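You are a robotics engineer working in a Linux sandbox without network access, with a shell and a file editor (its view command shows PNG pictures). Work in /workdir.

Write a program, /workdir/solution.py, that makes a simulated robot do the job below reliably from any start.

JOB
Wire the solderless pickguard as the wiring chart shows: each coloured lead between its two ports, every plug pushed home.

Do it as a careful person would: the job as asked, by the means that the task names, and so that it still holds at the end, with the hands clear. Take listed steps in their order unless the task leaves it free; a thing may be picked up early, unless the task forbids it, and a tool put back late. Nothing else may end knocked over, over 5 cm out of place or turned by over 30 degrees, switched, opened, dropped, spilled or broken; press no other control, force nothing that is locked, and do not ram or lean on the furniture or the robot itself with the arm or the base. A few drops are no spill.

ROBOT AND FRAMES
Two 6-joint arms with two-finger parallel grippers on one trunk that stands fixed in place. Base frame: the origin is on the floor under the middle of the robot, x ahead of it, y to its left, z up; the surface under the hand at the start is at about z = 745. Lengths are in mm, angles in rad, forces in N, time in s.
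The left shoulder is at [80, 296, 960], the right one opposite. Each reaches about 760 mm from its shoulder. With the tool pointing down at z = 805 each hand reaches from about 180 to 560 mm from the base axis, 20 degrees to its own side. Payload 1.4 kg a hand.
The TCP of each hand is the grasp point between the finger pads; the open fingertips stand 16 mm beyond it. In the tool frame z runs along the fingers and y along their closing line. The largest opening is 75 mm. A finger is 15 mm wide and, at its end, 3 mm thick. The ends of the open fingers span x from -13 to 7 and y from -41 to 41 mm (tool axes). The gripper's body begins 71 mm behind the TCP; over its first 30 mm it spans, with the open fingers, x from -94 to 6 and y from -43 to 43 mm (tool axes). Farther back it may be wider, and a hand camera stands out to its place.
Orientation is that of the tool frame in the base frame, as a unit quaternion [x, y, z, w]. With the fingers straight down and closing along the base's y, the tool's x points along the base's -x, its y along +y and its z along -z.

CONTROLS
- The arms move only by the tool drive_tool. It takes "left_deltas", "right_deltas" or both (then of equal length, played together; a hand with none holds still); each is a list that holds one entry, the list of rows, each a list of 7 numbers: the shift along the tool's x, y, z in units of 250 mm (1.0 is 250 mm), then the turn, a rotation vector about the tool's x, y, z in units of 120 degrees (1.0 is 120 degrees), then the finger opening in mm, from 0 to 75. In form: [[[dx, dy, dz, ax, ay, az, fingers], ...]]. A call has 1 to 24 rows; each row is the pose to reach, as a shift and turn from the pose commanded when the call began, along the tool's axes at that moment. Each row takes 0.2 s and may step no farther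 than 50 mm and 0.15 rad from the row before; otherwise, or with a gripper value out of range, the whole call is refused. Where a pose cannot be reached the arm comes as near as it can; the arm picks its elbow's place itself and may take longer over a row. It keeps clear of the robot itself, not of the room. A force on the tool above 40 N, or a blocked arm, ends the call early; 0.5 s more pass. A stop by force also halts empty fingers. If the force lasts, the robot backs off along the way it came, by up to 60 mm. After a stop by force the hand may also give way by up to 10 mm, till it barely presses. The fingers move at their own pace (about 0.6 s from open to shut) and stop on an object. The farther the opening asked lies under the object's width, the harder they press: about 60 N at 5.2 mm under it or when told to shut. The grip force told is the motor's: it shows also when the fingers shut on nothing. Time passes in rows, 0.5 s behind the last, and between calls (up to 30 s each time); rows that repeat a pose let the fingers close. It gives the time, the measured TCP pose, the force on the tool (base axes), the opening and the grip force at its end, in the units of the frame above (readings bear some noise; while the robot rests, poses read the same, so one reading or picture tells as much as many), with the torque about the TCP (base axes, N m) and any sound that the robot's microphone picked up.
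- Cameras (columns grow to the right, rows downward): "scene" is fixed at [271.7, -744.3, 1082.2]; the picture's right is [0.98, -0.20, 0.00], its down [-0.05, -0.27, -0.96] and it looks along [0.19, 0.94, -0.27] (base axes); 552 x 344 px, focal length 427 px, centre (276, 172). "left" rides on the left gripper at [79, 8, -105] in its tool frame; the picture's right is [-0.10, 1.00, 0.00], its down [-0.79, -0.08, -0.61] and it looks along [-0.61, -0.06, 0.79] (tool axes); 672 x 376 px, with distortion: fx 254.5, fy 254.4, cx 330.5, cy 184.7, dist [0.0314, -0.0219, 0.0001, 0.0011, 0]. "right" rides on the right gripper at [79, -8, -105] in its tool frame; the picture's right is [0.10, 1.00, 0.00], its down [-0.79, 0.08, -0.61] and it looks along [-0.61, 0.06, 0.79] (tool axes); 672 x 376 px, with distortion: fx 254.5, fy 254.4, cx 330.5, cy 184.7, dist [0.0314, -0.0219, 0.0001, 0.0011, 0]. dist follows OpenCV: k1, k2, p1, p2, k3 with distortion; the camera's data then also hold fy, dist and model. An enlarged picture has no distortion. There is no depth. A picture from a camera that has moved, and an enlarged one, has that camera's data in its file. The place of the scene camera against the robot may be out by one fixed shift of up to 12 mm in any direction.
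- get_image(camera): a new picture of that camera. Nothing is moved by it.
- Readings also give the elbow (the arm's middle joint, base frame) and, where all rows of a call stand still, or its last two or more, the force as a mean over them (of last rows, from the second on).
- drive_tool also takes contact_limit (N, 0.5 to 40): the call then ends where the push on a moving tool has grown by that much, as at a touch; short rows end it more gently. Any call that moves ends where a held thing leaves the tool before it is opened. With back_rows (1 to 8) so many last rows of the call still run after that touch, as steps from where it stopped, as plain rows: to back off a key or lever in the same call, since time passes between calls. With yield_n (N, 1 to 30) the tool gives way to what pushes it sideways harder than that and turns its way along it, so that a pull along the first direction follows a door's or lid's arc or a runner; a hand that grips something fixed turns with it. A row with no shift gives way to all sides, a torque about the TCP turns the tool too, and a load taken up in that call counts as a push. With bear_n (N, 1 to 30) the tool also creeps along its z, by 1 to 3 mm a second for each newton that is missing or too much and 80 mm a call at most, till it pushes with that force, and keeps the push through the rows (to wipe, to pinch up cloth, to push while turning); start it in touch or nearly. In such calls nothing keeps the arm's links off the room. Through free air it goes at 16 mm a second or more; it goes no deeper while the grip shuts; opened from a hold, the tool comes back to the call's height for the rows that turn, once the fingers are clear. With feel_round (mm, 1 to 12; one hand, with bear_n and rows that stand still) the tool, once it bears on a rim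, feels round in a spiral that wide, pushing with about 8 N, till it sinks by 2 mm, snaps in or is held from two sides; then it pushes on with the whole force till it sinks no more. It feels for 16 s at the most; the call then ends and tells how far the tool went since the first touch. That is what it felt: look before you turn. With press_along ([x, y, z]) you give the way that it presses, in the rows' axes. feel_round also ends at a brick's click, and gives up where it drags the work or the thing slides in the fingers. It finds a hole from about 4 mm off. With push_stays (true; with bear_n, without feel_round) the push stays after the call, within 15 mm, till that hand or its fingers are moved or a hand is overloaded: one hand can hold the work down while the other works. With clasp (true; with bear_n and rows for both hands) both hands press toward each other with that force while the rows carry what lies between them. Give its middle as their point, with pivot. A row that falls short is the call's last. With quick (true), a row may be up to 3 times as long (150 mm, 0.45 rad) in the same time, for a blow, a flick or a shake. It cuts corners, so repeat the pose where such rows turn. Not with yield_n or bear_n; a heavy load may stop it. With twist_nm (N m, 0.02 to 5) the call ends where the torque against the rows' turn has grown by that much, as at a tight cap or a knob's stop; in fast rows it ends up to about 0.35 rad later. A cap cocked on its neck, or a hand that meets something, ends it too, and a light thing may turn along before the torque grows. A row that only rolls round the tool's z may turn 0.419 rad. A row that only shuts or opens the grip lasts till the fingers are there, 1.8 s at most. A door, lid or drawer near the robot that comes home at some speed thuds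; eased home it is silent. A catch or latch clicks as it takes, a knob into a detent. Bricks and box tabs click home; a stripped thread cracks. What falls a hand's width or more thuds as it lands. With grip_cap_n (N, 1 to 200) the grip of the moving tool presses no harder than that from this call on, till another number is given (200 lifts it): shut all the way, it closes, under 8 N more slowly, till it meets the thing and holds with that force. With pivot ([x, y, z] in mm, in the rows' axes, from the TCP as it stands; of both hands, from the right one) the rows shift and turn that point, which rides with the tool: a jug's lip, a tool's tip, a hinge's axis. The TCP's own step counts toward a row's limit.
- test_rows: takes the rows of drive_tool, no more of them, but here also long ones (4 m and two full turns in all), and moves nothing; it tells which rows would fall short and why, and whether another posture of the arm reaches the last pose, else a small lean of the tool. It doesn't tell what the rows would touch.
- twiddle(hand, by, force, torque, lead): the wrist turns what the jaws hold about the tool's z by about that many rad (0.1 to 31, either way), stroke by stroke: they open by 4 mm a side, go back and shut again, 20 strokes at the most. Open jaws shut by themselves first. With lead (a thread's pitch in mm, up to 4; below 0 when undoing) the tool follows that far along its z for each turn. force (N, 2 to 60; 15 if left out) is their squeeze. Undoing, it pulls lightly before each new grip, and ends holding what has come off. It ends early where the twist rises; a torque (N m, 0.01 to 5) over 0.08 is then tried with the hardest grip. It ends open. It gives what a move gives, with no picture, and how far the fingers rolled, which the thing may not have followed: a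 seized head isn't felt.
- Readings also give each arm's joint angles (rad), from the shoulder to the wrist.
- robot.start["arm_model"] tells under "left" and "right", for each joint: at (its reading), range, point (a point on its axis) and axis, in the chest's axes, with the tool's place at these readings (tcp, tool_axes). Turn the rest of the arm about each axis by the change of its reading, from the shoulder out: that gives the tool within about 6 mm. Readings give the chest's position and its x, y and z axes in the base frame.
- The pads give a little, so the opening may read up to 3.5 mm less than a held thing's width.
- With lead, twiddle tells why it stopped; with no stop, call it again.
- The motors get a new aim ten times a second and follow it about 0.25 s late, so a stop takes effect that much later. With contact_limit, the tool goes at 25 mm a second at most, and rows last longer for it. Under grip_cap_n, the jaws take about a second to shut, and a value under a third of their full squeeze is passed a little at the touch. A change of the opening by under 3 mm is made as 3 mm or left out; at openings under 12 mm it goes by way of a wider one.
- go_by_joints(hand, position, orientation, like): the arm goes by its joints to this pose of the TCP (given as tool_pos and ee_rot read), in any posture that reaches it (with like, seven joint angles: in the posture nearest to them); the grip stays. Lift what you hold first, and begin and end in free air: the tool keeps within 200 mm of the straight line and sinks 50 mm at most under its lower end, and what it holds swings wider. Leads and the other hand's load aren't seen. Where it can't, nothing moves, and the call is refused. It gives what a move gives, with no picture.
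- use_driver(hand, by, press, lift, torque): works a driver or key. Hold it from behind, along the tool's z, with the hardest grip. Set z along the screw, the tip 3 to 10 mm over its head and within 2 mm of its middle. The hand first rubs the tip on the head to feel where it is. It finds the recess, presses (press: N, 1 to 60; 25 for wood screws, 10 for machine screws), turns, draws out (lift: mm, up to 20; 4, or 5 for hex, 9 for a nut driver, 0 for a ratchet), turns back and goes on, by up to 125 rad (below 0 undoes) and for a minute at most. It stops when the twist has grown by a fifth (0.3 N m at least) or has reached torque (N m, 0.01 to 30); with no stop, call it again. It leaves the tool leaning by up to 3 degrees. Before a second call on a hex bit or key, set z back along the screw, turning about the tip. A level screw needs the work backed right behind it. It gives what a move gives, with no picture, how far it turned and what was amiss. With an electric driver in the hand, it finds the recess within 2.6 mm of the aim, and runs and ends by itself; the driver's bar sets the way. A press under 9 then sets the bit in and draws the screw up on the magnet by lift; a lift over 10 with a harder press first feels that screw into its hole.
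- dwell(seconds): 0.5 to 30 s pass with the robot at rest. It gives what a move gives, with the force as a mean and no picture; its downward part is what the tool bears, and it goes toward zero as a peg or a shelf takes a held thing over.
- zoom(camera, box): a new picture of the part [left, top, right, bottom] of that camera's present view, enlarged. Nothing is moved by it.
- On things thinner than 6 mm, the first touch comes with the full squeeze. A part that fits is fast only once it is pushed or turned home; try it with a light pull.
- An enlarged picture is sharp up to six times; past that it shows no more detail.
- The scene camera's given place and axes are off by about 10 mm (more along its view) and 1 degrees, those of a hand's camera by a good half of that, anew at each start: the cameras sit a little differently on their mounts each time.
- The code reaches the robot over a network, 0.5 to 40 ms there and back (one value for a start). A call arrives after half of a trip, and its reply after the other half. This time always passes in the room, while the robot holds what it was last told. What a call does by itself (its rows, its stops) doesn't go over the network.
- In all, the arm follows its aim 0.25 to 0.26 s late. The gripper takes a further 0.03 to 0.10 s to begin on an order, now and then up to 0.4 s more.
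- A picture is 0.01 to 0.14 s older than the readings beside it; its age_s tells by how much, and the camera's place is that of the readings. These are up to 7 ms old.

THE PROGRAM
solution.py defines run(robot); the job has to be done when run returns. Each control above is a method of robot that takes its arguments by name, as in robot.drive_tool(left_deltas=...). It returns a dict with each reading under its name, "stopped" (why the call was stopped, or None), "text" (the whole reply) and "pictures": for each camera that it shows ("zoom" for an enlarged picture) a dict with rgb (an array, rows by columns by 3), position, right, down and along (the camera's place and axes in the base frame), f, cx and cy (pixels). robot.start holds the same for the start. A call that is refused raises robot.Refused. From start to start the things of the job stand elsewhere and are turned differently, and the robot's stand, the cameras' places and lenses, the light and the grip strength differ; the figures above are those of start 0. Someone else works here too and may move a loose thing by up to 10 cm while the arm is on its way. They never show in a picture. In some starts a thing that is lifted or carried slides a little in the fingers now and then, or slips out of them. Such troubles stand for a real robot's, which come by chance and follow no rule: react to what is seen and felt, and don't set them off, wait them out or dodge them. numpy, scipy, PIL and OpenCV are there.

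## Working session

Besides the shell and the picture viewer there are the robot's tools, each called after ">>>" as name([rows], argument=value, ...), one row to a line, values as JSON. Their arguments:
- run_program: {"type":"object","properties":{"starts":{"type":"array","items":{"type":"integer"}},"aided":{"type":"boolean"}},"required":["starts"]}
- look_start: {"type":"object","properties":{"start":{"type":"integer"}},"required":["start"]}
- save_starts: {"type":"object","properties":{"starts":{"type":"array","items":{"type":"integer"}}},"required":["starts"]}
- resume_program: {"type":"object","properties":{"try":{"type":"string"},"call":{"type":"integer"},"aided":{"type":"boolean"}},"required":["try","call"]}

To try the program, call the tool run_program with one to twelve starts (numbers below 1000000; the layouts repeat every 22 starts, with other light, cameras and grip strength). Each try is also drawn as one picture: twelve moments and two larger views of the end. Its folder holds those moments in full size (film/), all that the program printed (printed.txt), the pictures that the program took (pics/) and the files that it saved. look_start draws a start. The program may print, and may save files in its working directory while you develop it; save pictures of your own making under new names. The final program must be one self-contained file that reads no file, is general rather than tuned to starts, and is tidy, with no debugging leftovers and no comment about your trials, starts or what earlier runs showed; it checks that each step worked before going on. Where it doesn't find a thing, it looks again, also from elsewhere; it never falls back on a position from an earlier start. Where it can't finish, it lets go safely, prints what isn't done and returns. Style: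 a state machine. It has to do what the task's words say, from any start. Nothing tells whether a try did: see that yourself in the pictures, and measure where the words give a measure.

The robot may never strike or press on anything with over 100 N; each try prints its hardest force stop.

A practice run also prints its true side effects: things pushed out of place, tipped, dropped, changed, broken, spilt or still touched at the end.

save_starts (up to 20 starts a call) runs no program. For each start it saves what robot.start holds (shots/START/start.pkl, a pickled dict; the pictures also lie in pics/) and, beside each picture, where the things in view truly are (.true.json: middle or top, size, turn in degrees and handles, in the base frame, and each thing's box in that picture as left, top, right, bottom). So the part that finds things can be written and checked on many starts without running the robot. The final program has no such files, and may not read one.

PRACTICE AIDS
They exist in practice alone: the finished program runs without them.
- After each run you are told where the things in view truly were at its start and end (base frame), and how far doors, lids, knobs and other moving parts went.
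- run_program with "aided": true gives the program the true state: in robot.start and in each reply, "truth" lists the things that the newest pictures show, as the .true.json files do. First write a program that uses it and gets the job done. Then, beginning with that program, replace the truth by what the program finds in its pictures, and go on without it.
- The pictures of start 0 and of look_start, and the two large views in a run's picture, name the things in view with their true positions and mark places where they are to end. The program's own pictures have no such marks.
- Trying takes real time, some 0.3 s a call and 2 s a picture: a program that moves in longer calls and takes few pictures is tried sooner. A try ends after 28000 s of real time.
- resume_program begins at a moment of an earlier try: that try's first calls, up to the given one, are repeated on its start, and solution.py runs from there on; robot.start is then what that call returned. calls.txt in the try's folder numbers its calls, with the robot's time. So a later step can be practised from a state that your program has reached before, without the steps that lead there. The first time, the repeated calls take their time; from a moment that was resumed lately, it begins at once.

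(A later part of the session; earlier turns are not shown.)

```bash
cd /workdir; python tmp/ins.py 036 | cut -c1-170; grep -h rocked runs/036_*/notes.txt | awk '{print $NF}' | sort | uniq -c
```

```text
296 227
0 14 235 ok 0.80 F [-1.63 -0.07  9.25] turn [0.03 0.18 0.  ] nose [-0.03 -0.05 -7.3 ] [0.43 0.11 0.41]
14 18 25 ok 0.56 F [-2.18  0.23  4.96] turn [-0.06  0.13 -0.19] nose [ 0.26 -0.03 -7.2 ] [0.34 0.14 0.32]
18 22 5 ok 1.00 F [-2.82  0.9   7.12] turn [-0.12 -0.04  0.13] nose [-0.01 -0.02 -7.19] [0.3  0.14 0.23]
22 26 18 ok 0.89 F [-2.64  0.11  4.43] turn [-0.02 -0.24 -0.17] nose [ 0.24 -0.04 -7.39] [0.57 0.16 0.42]
26 40 13 ok 0.31 F [-2.85 -2.38  5.03] turn [-0.29  0.51  0.58] nose [ 0.07  0.06 -7.35] [0.29 0.07 0.16]
036_start66 453 l lean 11 elbow 1.32 nose [ 2.21 -0.82 -0.3 ] F [-2.9  2.6  3.3] push 25 turn [-0.22  0.35 -0.02] move [ 0.11 -0.89 -8.59]
036_start69 438 r lean 11 elbow 1.19 nose [ 2.21  0.91 -0.39] F [-2.5 -0.4  2.6] push 27 turn [-0.02  0.23  0.23] move [-0.07  0.53 -9.42]
036_start69 515 r lean 10 elbow 1.06 nose [ 1.39 -0.5   0.51] F [-4.6 -2.4  6. ] push 23 turn [0.22 0.01 0.12] move [ 0.3   0.65 -6.17]
036_start70 453 r lean 12 elbow 1.33 nose [ 2.11  0.56 -0.89] F [-2.5 -1.1  6.6] push 27 turn [ 0.08 -0.38  0.12] move [-0.4   1.32 -8.92]
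036_start71 301 r lean 12 elbow 1.70 nose [ 2.19 -0.02  0.31] F [-2.6  0.4  5.8] push 27 turn [ 0.15 -0.46 -0.33] move [ 0.99  1.09 -4.68]
036_start71 385 l lean 22 elbow 0.79 nose [ 1.18 -0.38  1.65] F [-2.   4.1  6.2] push 25 turn [ 0.12  0.   -0.56] move [-1.68  1.07 -9.  ]
036_start71 804 r lean 12 elbow 1.76 nose [ 1.75 -2.64 -0.29] F [-0.1 -1.5  8.9] push 26 turn [-0.47 -0.23  0.18] move [-2.1  -2.54 -8.19]
036_start72 59 l lean 11 elbow 1.66 nose [1.38 0.63 0.28] F [0.8 0.1 9.5] push 26 turn [0.2  0.23 0.14] move [ 0.45  1.35 -7.95]
036_start72 89 r lean 7 elbow 0.72 nose [ 1.77 -0.63 -3.9 ] F [-1.3 -1.5 -0.1] push 25 turn [0.56 0.47 0.05] move [ -1.97   0.29 -13.57]
036_start72 102 r lean 7 elbow 0.69 nose [ 1.79  0.18 -3.88] F [ 1.3  1.5 -0.1] push 25 turn [ 1.15 -0.45 -0.03] move [  0.47  -1.42 -10.42]
036_start72 115 r lean 7 elbow 0.70 nose [ 1.52 -0.2  -4.36] F [0.8 0.7 0.3] push 26 turn [ 0.92  0.47 -0.16] move [ -2.71  -1.32 -13.15]
036_start72 131 r lean 7 elbow 0.68 nose [ 1.69 -0.4  -4.44] F [-2.9 -3.   0. ] push 25 turn [1.   1.27 0.2 ] move [ -2.95  -0.45 -13.33]
036_start72 143 r lean 7 elbow 0.74 nose [ 0.06  0.05 -4.35] F [-0.1 -0.9  0.4] push 23 turn [ 1.13  0.48 -0.02] move [ -2.01  -1.44 -11.64]
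036_start72 155 r lean 7 elbow 0.71 nose [ 1.22  0.06 -4.37] F [-2.9 -2.3  0.1] push 24 turn [ 1.26  0.14 -0.02] move [ -1.94  -0.94 -10.83]
036_start72 168 r lean 7 elbow 0.71 nose [ 1.1  -1.57 -4.  ] F [-3.5 -2.3 -0.3] push 25 turn [ 0.68  0.58 -0.06] move [ -2.09  -1.82 -12.28]
036_start72 184 r lean 7 elbow 0.71 nose [ 1.98 -0.65 -4.41] F [-2.1 -1.2  0.5] push 25 turn [0.66 0.13 0.28] move [ -2.86  -0.3  -12.47]
036_start72 200 r lean 8 elbow 0.76 nose [ 0.19 -0.12 -3.61] F [-1.9 -2.7 -0.4] push 25 turn [0.67 0.35 0.06] move [ -1.09   0.3  -10.56]
036_start72 224 r lean 8 elbow 0.58 nose [ 0.99  0.67 -3.75] F [1.  1.2 0.5] push 23 turn [ 0.92  0.36 -0.04] move [ -2.48   0.87 -11.73]
036_start72 240 r lean 8 elbow 0.67 nose [ 1.25 -0.   -3.93] F [-1.1 -1.  -0.2] push 25 turn [ 0.79 -0.1   0.18] move [ -3.6   -0.36 -13.87]
036_start72 260 r lean 8 elbow 0.65 nose [ 1.86  0.99 -2.9 ] F [1.8 1.4 0.3] push 25 turn [1.14 0.01 0.2 ] move [ -2.71   0.23 -11.88]
036_start72 276 r lean 7 elbow 0.58 nose [ 1.99 -0.14 -2.55] F [-1.5 -1.4 -0.8] push 26 turn [0.79 0.46 0.18] move [ -2.4   -0.06 -10.28]
036_start72 295 r lean 14 elbow 0.89 nose [ 1.6   0.49 -1.1 ] F [-2.6 -1.6  2.1] push 27 turn [-0.19 -0.    0.55] move [ -2.6   -1.24 -12.99]
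036_start72 310 r lean 14 elbow 0.86 nose [-0.94  0.28 -1.91] F [0.6 0.8 6.1] push 24 turn [0.6  0.   0.77] move [ -3.48  -2.01 -11.57]
036_start72 326 r lean 12 elbow 0.83 nose [ 0.71 -0.1  -2.05] F [-1.5 -1.9  1. ] push 25 turn [ 0.4  -0.56  0.51] move [ -1.01   0.76 -10.55]
036_start72 338 r lean 14 elbow 0.78 nose [-0.22 -0.25 -1.95] F [-2.9 -2.6  0.1] push 23 turn [0.53 0.8  0.3 ] move [ -0.56  -1.84 -10.83]
036_start72 369 r lean 13 elbow 0.85 nose [-0.45 -0.36 -1.69] F [1.6 2.2 6.3] push 25 turn [0.42 0.24 0.29] move [-1.8  -1.21 -9.82]
036_start72 380 r lean 14 elbow 0.85 nose [ 0.64 -0.19  1.37] F [-2.7 -3.8  6.8] push 25 turn [-0.05 -0.47  0.45] move [-0.8  -0.86 -6.34]
036_start72 412 r lean 14 elbow 0.88 nose [-0.55 -0.61 -1.59] F [-2.2 -1.6  1.9] push 27 turn [0.4  0.11 0.4 ] move [-1.08 -0.6  -8.76]
036_start72 424 r lean 15 elbow 0.84 nose [-1.26 -0.41 -0.69] F [-3.  -3.1  5.4] push 26 turn [0.52 0.58 0.41] move [-0.42 -1.91 -8.95]
036_start72 437 r lean 15 elbow 0.90 nose [-1.44 -0.73 -0.5 ] F [-2.8 -3.8  3.9] push 26 turn [ 0.22 -0.36  0.14] move [-1.76 -3.5  -8.64]
036_start72 452 r lean 16 elbow 0.91 nose [0.85 0.34 1.74] F [-3.1 -3.2  6.7] push 26 turn [0.35 0.24 0.75] move [-2.71 -2.08 -8.73]
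036_start72 467 r lean 15 elbow 0.93 nose [-0.8  -0.51 -1.16] F [-3.3 -3.4  1.7] push 26 turn [0.53 0.   0.31] move [ -0.18  -1.93 -10.29]
036_start72 478 r lean 16 elbow 0.90 nose [1.03 0.35 1.5 ] F [-1.6 -3.3  6.2] push 25 turn [ 0.05 -0.69  0.47] move [-0.75 -1.27 -6.52]
036_start72 490 r lean 15 elbow 0.93 nose [-0.61 -0.64 -1.33] F [-2.1 -2.9  3.5] push 26 turn [ 0.32 -0.11  0.16] move [-0.78 -1.69 -8.52]
036_start72 501 r lean 16 elbow 0.92 nose [ 2.33 -0.99  1.29] F [-3.  -2.9  5.2] push 23 turn [ 0.39 -1.14  0.52] move [ 0.13 -0.68 -4.02]
036_start72 513 r lean 15 elbow 0.97 nose [-0.53 -0.38 -1.33] F [-2.9 -3.6  2.7] push 27 turn [ 0.22 -1.28  0.84] move [ 0.38 -2.43 -9.15]
036_start72 672 r lean 25 elbow 0.90 nose [3.05 0.33 0.85] F [-2.3 -2.7  0.5] push 23 turn [ 0.04 -0.59  0.36] move [ 0.86 -0.91 -7.93]
036_start79 560 l lean 8 elbow 1.46 nose [ 1.94 -0.13 -4.05] F [-1.6  2.4  0.9] push 27 turn [ 0.14  0.23 -0.33] move [ -0.82  -0.29 -11.  ]
036_start79 572 l lean 9 elbow 1.45 nose [ 0.84  0.35 -4.97] F [-1.6  1.8  0.8] push 24 turn [-0.1  -0.34 -0.12] move [  0.07   2.13 -14.42]
036_start79 584 l lean 9 elbow 1.48 nose [ 1.04 -0.01 -4.9 ] F [-0.6  0.6 -0.3] push 27 turn [-0.35 -1.04  0.21] move [  0.73   0.24 -13.71]
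036_start79 596 l lean 8 elbow 1.44 nose [ 2.91 -0.15 -4.94] F [-1.3  2.2  0.7] push 24 turn [-0.04  1.03  0.34] move [  0.52   0.95 -14.82]
036_start79 611 l lean 10 elbow 1.49 nose [-0.13 -0.14 -6.34] F [-0.5  1.  -0.6] push 26 turn [-0.34  1.26 -0.27] move [ -0.78  -0.68 -13.6 ]
036_start79 623 l lean 9 elbow 1.45 nose [ 1.01  0.85 -5.48] F [-1.2  1.1 -1.3] push 26 turn [-0.01  0.8  -0.12] move [ -0.38   3.17 -15.22]
036_start79 635 l lean 11 elbow 1.46 nose [-0.41 -0.33 -6.32] F [ 0.9 -0.8  0. ] push 25 turn [ 0.01  0.11 -0.11] move [  1.16   0.2  -13.58]
036_start79 647 l lean 11 elbow 1.52 nose [ 1.49  0.73 -6.25] F [0.8 1.1 0.4] push 27 turn [-0.23 -0.35 -0.02] move [  0.68   2.37 -14.52]
036_start79 659 l lean 10 elbow 1.54 nose [-1.12  0.22 -5.33] F [ 1.3 -1.3  0.2] push 25 turn [ 0.01 -1.39  0.13] move [  0.53   0.85 -13.73]
036_start79 700 l lean 9 elbow 1.48 nose [ 1.17 -0.41 -5.32] F [-1.3  0.9  0.1] push 25 turn [-0.18  0.23 -0.59] move [ -0.88   1.17 -13.57]
036_start79 712 l lean 10 elbow 1.49 nose [ 0.77 -0.65 -4.72] F [-1.1  1.3  0.3] push 26 turn [ 0.12 -0.34 -0.1 ] move [ -0.94   2.26 -13.14]
036_start79 724 l lean 10 elbow 1.49 nose [ 0.43  0.05 -5.33] F [-0.6  1.8  0.1] push 24 turn [-0.23 -0.   -0.02] move [  0.18   1.13 -13.19]
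036_start79 736 l lean 11 elbow 1.49 nose [ 1.02  0.35 -6.1 ] F [-1.1  1.5 -0.1] push 24 turn [-0.14  0.79  0.1 ] move [ -0.66   2.65 -14.31]
036_start79 748 l lean 10 elbow 1.52 nose [-0.68  0.45 -5.76] F [-0.4  0.2 -0.1] push 27 turn [ 0.09 -0.12  0.24] move [  0.17   2.56 -14.33]
036_start79 760 l lean 9 elbow 1.49 nose [ 0.69  0.32 -4.72] F [-0.3  0.8  0.4] push 25 turn [0.09 0.81 0.12] move [ -0.16   2.24 -14.14]
036_start79 772 l lean 10 elbow 1.49 nose [-0.52 -0.17 -6.03] F [-0.4  1.4 -0.6] push 25 turn [ 0.    0.23 -0.11] move [ -0.78   2.64 -14.98]
036_start79 784 l lean 10 elbow 1.50 nose [ 1.04  0.28 -5.73] F [-0.5  0.5 -0.6] push 26 turn [-0.7   0.55  0.16] move [  1.2    1.61 -13.03]
036_start79 796 l lean 9 elbow 1.52 nose [-1.52  0.6  -5.96] F [ 0.9 -0.1 -0.3] push 28 turn [ 0.11 -0.12  0.01] move [ -1.42   2.96 -14.67]
036_start79 983 r lean 12 elbow 1.63 nose [-0.26  1.85 -0.87] F [-0.9  0.4  7. ] push 26 turn [0.53 0.36 0.28] move [-1.45  0.56 -7.29]
036_start79 1013 l lean 30 elbow 1.96 nose [ 1.73  1.01 -4.89] F [-0.8  0.3 -0.6] push 26 turn [ 0.36 -0.48 -0.85] move [ -0.22   1.44 -12.65]
036_start79 1024 l lean 31 elbow 1.96 nose [ 0.67  1.18 -5.05] F [-0.2  0.8  0.2] push 28 turn [ 1.09 -0.22 -0.52] move [ -0.68   1.92 -15.2 ]
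036_start79 1035 l lean 31 elbow 1.96 nose [ 1.12  1.25 -5.44] F [-0.6  0.   0. ] push 26 turn [ 1.24 -0.21 -0.59] move [ -0.1    2.31 -14.03]
036_start79 1046 l lean 32 elbow 1.96 nose [ 1.52  1.3  -5.18] F [-1.   1.4 -0.5] push 27 turn [ 1.07  0.12 -0.4 ] move [ -1.07   1.91 -14.39]
036_start79 1057 l lean 32 elbow 1.99 nose [-0.31  1.65 -4.92] F [-1.2  0.7  0.1] push 28 turn [ 0.82 -1.18 -0.7 ] move [ -1.13   1.36 -13.36]
036_start79 1068 l lean 31 elbow 1.98 nose [ 1.13  1.94 -5.4 ] F [-1.6  0.7  0. ] push 29 turn [ 1.21 -0.22 -0.83] move [ -1.66   2.54 -15.38]
036_start79 1079 l lean 32 elbow 1.96 nose [-0.19  0.43 -5.45] F [ 0.6 -0.7 -0.2] push 27 turn [ 0.85  0.48 -0.94] move [ -1.45   1.84 -14.33]
036_start79 1089 l lean 32 elbow 1.98 nose [ 2.23  0.65 -5.18] F [-0.9  1.   0.7] push 23 turn [ 0.36 -0.47 -0.36] move [ -1.13   1.42 -11.45]
036_start79 1099 l lean 32 elbow 1.99 nose [-1.14  1.29 -5.28] F [-0.4  1.4  1.1] push 24 turn [ 0.78 -0.8  -0.6 ] move [  1.08   1.54 -11.75]
036_start85 570 r lean 11 elbow 1.44 nose [1.44 0.24 0.11] F [-0.5 -0.7  7.8] push 26 turn [ 0.31 -0.34  0.26] move [-0.39  0.5  -5.74]
036_start85 580 r lean 11 elbow 1.42 nose [ 1.87 -0.63  0.06] F [-1.3 -1.7  6.8] push 24 turn [ 0.32 -0.    0.15] move [ 1.24 -2.52 -5.5 ]
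036_start87 613 r lean 11 elbow 2.04 nose [ 1.72  0.03 -0.14] F [-1.9 -0.6  7.3] push 29 turn [0.31 0.12 0.37] move [-0.38 -0.63 -6.  ]
036_start87 622 r lean 11 elbow 2.04 nose [ 1.67 -0.59 -0.11] F [-1.4 -0.5  9.7] push 28 turn [0.22 0.23 0.14] move [-0.88 -1.33 -5.1 ]
     69 snapped=False
     15 snapped=True
```

```bash
cd /workdir; wc -l dev/*.py dev/head.txt; cat dev/head.txt; cat dev/geo.py dev/model.py
```

```text
   128 dev/bench.py
    18 dev/dbg.py
    77 dev/devlog.py
   131 dev/geo.py
   277 dev/hand.py
   288 dev/machine.py
   193 dev/model.py
   315 dev/pair.py
   158 dev/plan.py
   164 dev/plugs.py
   254 dev/skills.py
   151 dev/vision.py
    64 dev/xp.py
     6 dev/head.txt
  2224 total
"""Wire the solderless pickguard as its chart shows.

The hand cameras find the board, and fix each hand's true pose against it. One hand draws a plug
from the rack and lifts the lead; the other catches the hanging plug. Both plugs are then lined up
by sight and pushed home, one after the other. At the end every plug is looked at once more.
"""
import heapq
import re
from collections import Counter
from contextlib import contextmanager
from enum import Enum
from functools import lru_cache, partial
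from itertools import product

import cv2
import numpy as np
from numpy.lib.stride_tricks import sliding_window_view
from scipy.optimize import linear_sum_assignment
from scipy.spatial.distance import cdist
from scipy.spatial.transform import Rotation as Rot

# ---------------------------------------------------------------------------
# Frames
# ---------------------------------------------------------------------------

DEGREE = np.pi / 180


def frame(R=None, p=(0, 0, 0)):
    T = np.eye(4)
    if R is not None:
        T[:3, :3] = R
    T[:3, 3] = p
    return T


def shift(x, y, z):
    return frame(p=(x, y, z))


def turn(axis, degrees):
    return frame(Rot.from_euler(axis, degrees, degrees=True).as_matrix())


def about(point, T):
    """The same motion, about another point than the origin."""
    return shift(*point) @ T @ shift(*-point)


def inv(T):
    return frame(T[:3, :3].T, -T[:3, :3].T @ T[:3, 3])


def apply(T, points):
    return np.asarray(points, float) @ T[:3, :3].T + T[:3, 3]


def twist(x):
    """The frame of a shift x[:3] and a rotation vector x[3:]."""
    return frame(Rot.from_rotvec(x[3:]).as_matrix(), x[:3])


def untwist(T):
    return np.r_[T[:3, 3], Rot.from_matrix(T[:3, :3]).as_rotvec()]


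def blend(A, B, s):
    return A @ twist(untwist(inv(A) @ B) * s)


def unit(v):
    return v / np.maximum(np.linalg.norm(v, axis=-1, keepdims=True), 1e-9)


def angle(A, B):
    return float(np.degrees(np.linalg.norm(untwist(inv(A) @ B)[3:])))


class Chain:
    """The six moving joints of one arm, in the base frame."""

    def __init__(self, model, reading):
        chest = frame(np.array(reading["chest axes"]).T, reading["chest position"])
        self.used = [i for i, (lo, hi) in enumerate(model["range"]) if hi > lo]
        self.at = np.array(model["at"])[self.used]
        self.low, self.high = np.array(model["range"])[self.used].T
        self.points = apply(chest, np.array(model["point"])[self.used])
        self.axes = unit(np.array(model["axis"])[self.used] @ chest[:3, :3].T)
        tool = Rot.from_matrix(np.array(model["tool_axes"]).T).as_matrix()
        self.tool = chest @ frame(tool, model["tcp"])
        self.cross = [np.cross(np.eye(3), a) for a in self.axes]

    def links(self, q):
        """The tool's frame, and a point and the direction of each joint's axis."""
        T, points, axes = np.eye(4), [], []
        for point, axis, K, a in zip(self.points, self.axes, self.cross, q - self.at):
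            points.append(apply(T, point))
            axes.append(T[:3, :3] @ axis)
            R = np.eye(3) + np.sin(a) * K + (1 - np.cos(a)) * K @ K
            T = T @ frame(R, point - R @ point)
        return T @ self.tool, np.array(points), np.array(axes)

    def forward(self, q):
        """The tool's frame, and its Jacobian in base axes."""
        T, points, axes = self.links(q)
        return T, np.vstack([np.cross(axes, T[:3, 3] - points).T, axes.T])

    def inverse(self, goal, q):
        """The joint angles, starting from q, that come nearest to a tool frame, and whether they reach it."""
        scale = np.array([1, 1, 1, 200, 200, 200])
        for _ in range(25):
            T, J = self.forward(q)
            miss = np.r_[goal[:3, 3] - T[:3, 3], Rot.from_matrix(goal[:3, :3] @ T[:3, :3].T).as_rotvec()] * scale
            if np.linalg.norm(miss) < 0.005:
                return q, True
            J = J * scale[:, None]
            step = np.linalg.solve(J.T @ J + 4 * np.eye(6), J.T @ miss)
            q = np.clip(q + step * min(1, 0.4 / np.abs(step).max()), self.low, self.high)
        return q, False

    def room(self, goal, q):
        """How far the joints are from their ends, and the elbow from straight, in rad; negative if out of reach."""
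        q, reached = self.inverse(goal, q)
        return min(*(q - self.low), *(self.high - q), q[2] - 0.5) if reached else -1.0

    def faults(self, q):
        """How the usual faults of a soft arm shift and turn the tool, in its own axes: one column each."""
        T, points, axes = self.links(q)
        masses = [(1.2, (points[1] + points[2]) / 2, 2), (1.2, (points[2] + points[3]) / 2, 3),
                  (0.5, points[3], 4), (1.0, apply(T, (-44, 0, -110)), 6)]
        torque = sum(kg * (np.cross(at - points, (0, 0, -0.00981)) * axes).sum(1) * (np.arange(6) < carriers)
                     for kg, at, carriers in masses)
        to_tool = np.kron(np.eye(2), T[:3, :3].T)
        J = to_tool @ np.vstack([np.cross(axes, T[:3, 3] - points).T, axes.T]) * DEGREE
        stand = to_tool @ np.block([[np.eye(3), -np.cross(np.eye(3), T[:3, 3] - (420, 0, 780))], [np.zeros((3, 3)), np.eye(3)]])
        return np.hstack([J * 1.5, J * torque * (0, 0.15, 0.25, 0.7, 1, 1), J * (q - self.at) * 0.3,
                          stand * (12, 12, 12, DEGREE, DEGREE, 3 * DEGREE), np.diag([4, 4, 4, DEGREE, DEGREE, DEGREE])])
from geo import *

# ---------------------------------------------------------------------------
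# The parts, in mm. The board's frame has its origin on the bench top, midway
# between the two racks, with x along the racked leads and z up.
# ---------------------------------------------------------------------------

PORTS = {
    "SELECTOR N": (-37, 99), "SELECTOR M": (-37, 71), "SELECTOR B": (-37, 43), "SELECTOR OUT": (-37, 15),
    "NECK": (20, 90), "MIDDLE": (20, 32), "BRIDGE": (20, -26),
    "VOLUME IN": (-20, -24), "VOLUME OUT": (-20, -52), "VOLUME TONE": (-53, -38),
    "TREBLE IN": (-57, -81), "TREBLE OUT": (-57, -109), "BASS": (-101, -123),
    "JACK SIG": (22, -106), "JACK 9V": (22, -134), "BATTERY": (64, -120),
}
CHART = {
    "white": ("NECK", "SELECTOR N"), "yellow": ("MIDDLE", "SELECTOR M"), "red": ("BRIDGE", "SELECTOR B"),
    "blue": ("SELECTOR OUT", "VOLUME IN"), "green": ("VOLUME TONE", "TREBLE IN"), "orange": ("TREBLE OUT", "BASS"),
    "purple": ("VOLUME OUT", "JACK SIG"), "black": ("BATTERY", "JACK 9V"),
}
COLOURS = {
    "white": (0.93, 0.93, 0.97), "yellow": (0.99, 0.82, 0.19), "red": (0.69, 0.19, 0.17), "blue": (0.22, 0.36, 0.68),
    "green": (0.26, 0.47, 0.25), "orange": (0.93, 0.49, 0.17), "purple": (0.43, 0.26, 0.53),
    "black": (0.22, 0.18, 0.17), "wood": (0.74, 0.57, 0.41),
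}
CIRCUIT_BOARDS = [(-68, -26, 2, 112), (-79, -11, -65, -11), (-86, -46, -121, -69), (-120, -90, -140, -106),
                  (-9, 33, -147, -93)]
RACK_ROWS, RACK_ENDS = (205, 243, 281, 319, -205, -243, -281, -319), (-80, 80)
PORT_TOP, DECK, RACK_TOP, BASE_TOP = 57.1, 46.65, 14.0, 10.0
RACK_HOLES = {f"rack {x:+d} {y:+d}": (x, y) for y in RACK_ROWS for x in RACK_ENDS}
HOLES = {**{name: np.array([*xy, PORT_TOP]) for name, xy in PORTS.items()},
         **{name: np.array([*xy, RACK_TOP]) for name, xy in RACK_HOLES.items()}}

# A plug's frame lies under its body, with x toward the cord and the nose down.
NOSE, BODY, CORD = 7.0, 17.0, 147.5
BOOT, MIDDLE = np.array([7.5, 0.0, 12.0]), np.array([0.0, 0.0, 8.5])
STRAIGHT = unit(np.array([1.0, 0.0, 0.17]))

DARK, LIGHT, ANY = (0.33, 0.33, 0.33), (-0.33, -0.33, -0.33), (0.0, 0.0, 0.0)
GREEN, WHITE, WOOD = (1.0, -0.4, 0.0), (-0.7, 0.3, -0.3), (-0.6, 0.0, 1.2)
UP = np.array([0.0, 0.0, 1.0])


class Edges:
    """Points along edges. One shows where the eye is before its face `front` and behind its face `back`.

    `out` points away from the part, `round` is the edge's radius, and `colour` weighs the change of
    red, green and blue on the way out.
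    """

    FIELDS = ("point", "along", "out", "front", "back", "round", "colour")

    def __init__(self, *arrays):
        for name, array in zip(self.FIELDS, arrays):
            setattr(self, name, np.asarray(array, float))

    def __len__(self):
        return len(self.point)

    def __getitem__(self, which):
        return Edges(*(getattr(self, name)[which] for name in self.FIELDS))

    @classmethod
    def join(cls, parts):
        return cls(*(np.concatenate([getattr(part, name) for part in parts]) for name in cls.FIELDS))

    @classmethod
    def line(cls, a, b, out, colour, step, front=None, back=None, radius=0.0):
        a, b = np.array(a, float), np.array(b, float)
        n = max(1, round(np.linalg.norm(b - a) / step))
        points = a + (np.arange(n)[:, None] + 0.5) / n * (b - a)
        same = (unit(b - a), out, np.zeros(3) if front is None else front, np.zeros(3) if back is None else back)
        return cls(points, *(np.tile(v, (n, 1)) for v in same), np.full(n, radius), np.tile(colour, (n, 1)))

    @classmethod
    def rim(cls, x0, x1, y0, y1, z, colour, step, margin, side=0):
        """A level rectangle: all of it (side 0), or where its walls are hidden (1) or seen (-1)."""
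        parts = []
        for a, b, out in (((x0, y0 + margin), (x0, y1 - margin), (-1, 0, 0)), ((x1, y0 + margin), (x1, y1 - margin), (1, 0, 0)),
                          ((x0 + margin, y0), (x1 - margin, y0), (0, -1, 0)), ((x0 + margin, y1), (x1 - margin, y1), (0, 1, 0))):
            parts.append(cls.line((*a, z), (*b, z), out, colour, step, UP, side * np.array(out)))
        return cls.join(parts)

    @classmethod
    def box(cls, bounds, colour, step, radius=0.0, margin=0.7):
        """The outline of a box, from whichever side it is seen."""
        ends = np.reshape(bounds, (3, 2)) + [radius, -radius]
        parts = []
        for k in range(3):
            i, j = (k + 1) % 3, (k + 2) % 3
            for si, sj in ((0, 0), (0, 1), (1, 0), (1, 1)):
                a, b = np.zeros(3), np.zeros(3)
                a[[i, j, k]] = ends[i, si], ends[j, sj], ends[k, 0] + margin
                b[[i, j, k]] = ends[i, si], ends[j, sj], ends[k, 1] - margin
                m, n = np.eye(3)[i] * (2 * si - 1), np.eye(3)[j] * (2 * sj - 1)
                if b[k] > a[k]:
                    parts += [cls.line(a, b, m + n, colour, step, f, g, radius) for f, g in ((m, n), (n, m))]
        return cls.join(parts)

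    def moved(self, T):
        R = T[:3, :3].T
        return Edges(apply(T, self.point), self.along @ R, self.out @ R, self.front @ R, self.back @ R,
                     self.round, self.colour)

    def seen_from(self, eye):
        view = eye - self.point
        return self[((self.front * view).sum(1) >= 0) & ((self.back * view).sum(1) <= 0)]


def behind(points, eye, boxes, gap=1.5):
    """Which points have one of the boxes (rows of x0, x1, y0, y1, z0, z1) between them and the eye."""
    ray = eye - points + 1e-6
    start = (points + unit(ray) * gap)[:, None]
    t0, t1 = (boxes[:, 0::2] - start) / ray[:, None], (boxes[:, 1::2] - start) / ray[:, None]
    return (np.maximum(t0, t1).min(2) > np.maximum(np.minimum(t0, t1).max(2), 0)).any(1)


def board_model():
    """The edges of the fixed parts, and the boxes that may hide them."""
    edges, boxes = [], []
    for x, y in PORTS.values():
        boxes.append((x - 7.35, x + 7.35, y - 8.35, y + 8.35, DECK - 0.6, PORT_TOP))
        edges.append(Edges.box(boxes[-1], WHITE, 2.2, 0.6))
        edges.append(Edges.rim(x - 2.7, x + 2.7, y - 4.03, y + 4.03, PORT_TOP + 0.2, DARK, 0.9, 0.7))
    for x, y in RACK_HOLES.values():
        edges.append(Edges.rim(x - 3.25, x + 3.25, y - 4.75, y + 4.75, RACK_TOP, DARK, 1.2, 1.0))
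    for outline in CIRCUIT_BOARDS:
        boxes.append((*outline, DECK - 1.6, DECK))
        edges.append(Edges.box(boxes[-1], GREEN, 3.5, margin=1.5))
    for name in ("NECK", "MIDDLE", "BRIDGE"):
        y = PORTS[name][1]
        boxes.append((5, 79, y - 9, y + 9, DECK - 12, DECK))
        for s, x in ((-1, 10.8), (1, 73.2)):
            edges.append(Edges.line((11, y + 10 * s, DECK), (73, y + 10 * s, DECK), (0, s, 0), DARK, 4, UP, (0, s, 0)))
            for a in np.linspace(-1.3, 1.3, 8):
                out = np.array([s * np.cos(a), np.sin(a), 0])
                mid, half = (x, y, DECK) + 10 * out, np.cross(UP, out)
                edges.append(Edges.line(mid - half, mid + half, out, DARK, 4, UP, out))
    boxes.append((52, 117, -137, -103, BASE_TOP, DECK))
    edges.append(Edges.box(boxes[-1], DARK, 4, 1.0))
    for outline, top in (((-130, 122, -160, 160), BASE_TOP), ((-100, 100, 188, 336), RACK_TOP),
                         ((-100, 100, -336, -188), RACK_TOP)):
        boxes.append((*outline, 0, top))
        edges += [Edges.rim(*outline, top, WOOD, 4, 3, 1), Edges.rim(*outline, top, LIGHT, 4, 3, -1)]
    boxes += [(-75, 92, -68, 118, 31, 34), (-5, 29, -137, -103, BASE_TOP, DECK - 2)]
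    return Edges.join(edges), np.array(boxes, float)


def finger_edges(opening):
    """The outline of the fingertips as the hand's camera sees it, in the tool's frame."""
    parts = []
    for s in (-1, 1):
        y = s * opening / 2
        parts += [Edges.line((5, y, 16), (-4, y, 16), (0, -s, 0), DARK, 0.8),
                  Edges.line((-7, y + s * 0.1, 14), (-25, y + s * 0.1, -5), (0, -s, 0), DARK, 2),
                  Edges.line((6, y + s * 3.45, 13), (6, y + s * 7.1, -8), (0, s, 0), DARK, 1.2),
                  Edges.line((6.5, y + s * 0.7, 15.5), (6.5, y + s * 2.3, 15.5), (1, 0, 1), DARK, 0.25)]
    return Edges.join(parts)


def hand_hulls(opening):
    """Corner points of the two fingers and of the gripper's body, in the tool's frame."""
    finger = np.array([(7, 0, 16), (7, 3.5, 16), (-6, 0, 16), (-6, 3.5, 16), (7, 0, -55), (7, 21, -55),
                       (-75, 0, -55), (-75, 21, -55)]) + (0, opening / 2, 0)
    body = [(x, y, z) for x in (-94, 7) for y in (-60, 60) for z in (-52, -100)]
    return [finger, finger * (1, -1, 1), np.array(body, float)]


def hand_points(opening):
    """Points all over a gripper and its camera, in the tool's frame."""
    fingers = [(x, side * (opening / 2 + y), 16 - back) for back in range(0, 71, 14) for side in (-1, 1)
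               for x in np.linspace(7, -6 - back, 2 + back // 14) for y in (0, 3.5 + back / 4)]
    boxes = np.mgrid[-94:9:17, -51:52:17, -200:-55:18], np.mgrid[24:100:18, -34:35:17, -135:-80:18]
    return np.vstack([fingers, *(box.reshape(3, -1).T for box in boxes)])


PLUG_BODY = Edges.join([Edges.box((-5, 5, -6, 6, 0, BODY - 0.2), ANY, 0.45, 1.0, 0.2),
                        Edges.rim(-4.45, 4.45, -5.45, 5.45, BODY, ANY, 0.45, 0.6, -1)])
PLUG_NOSE = Edges.box((-2, 2, -3.5, 3.5, -NOSE, 0), ANY, 0.25, 0.4, 0.3)


def standing_plug(eye):
    """The edges that show of a plug whose nose is in a hole."""
    return PLUG_BODY.seen_from(eye)


def loose_plug(eye):
    """The edges that show of a free plug with the first piece of its cord."""
    side = unit(np.cross((1, 0, 0), eye - BOOT))
    cord = [Edges.line(BOOT + (a, 0, 0), BOOT + (b, 0, 0), s * side, ANY, 0.5, radius=radius)
            for s in (-1, 1) for a, b, radius in ((-2, 0, 1.75), (2, 9, 1.1))]
    edges = Edges.join([PLUG_NOSE.seen_from(eye), *cord])
    hidden = behind(edges.point + unit(edges.out) * edges.round[:, None], eye, np.array([(-4.8, 4.8, -5.8, 5.8, 0, BODY)]), 0.1)
    return Edges.join([standing_plug(eye), edges[~hidden]])
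```

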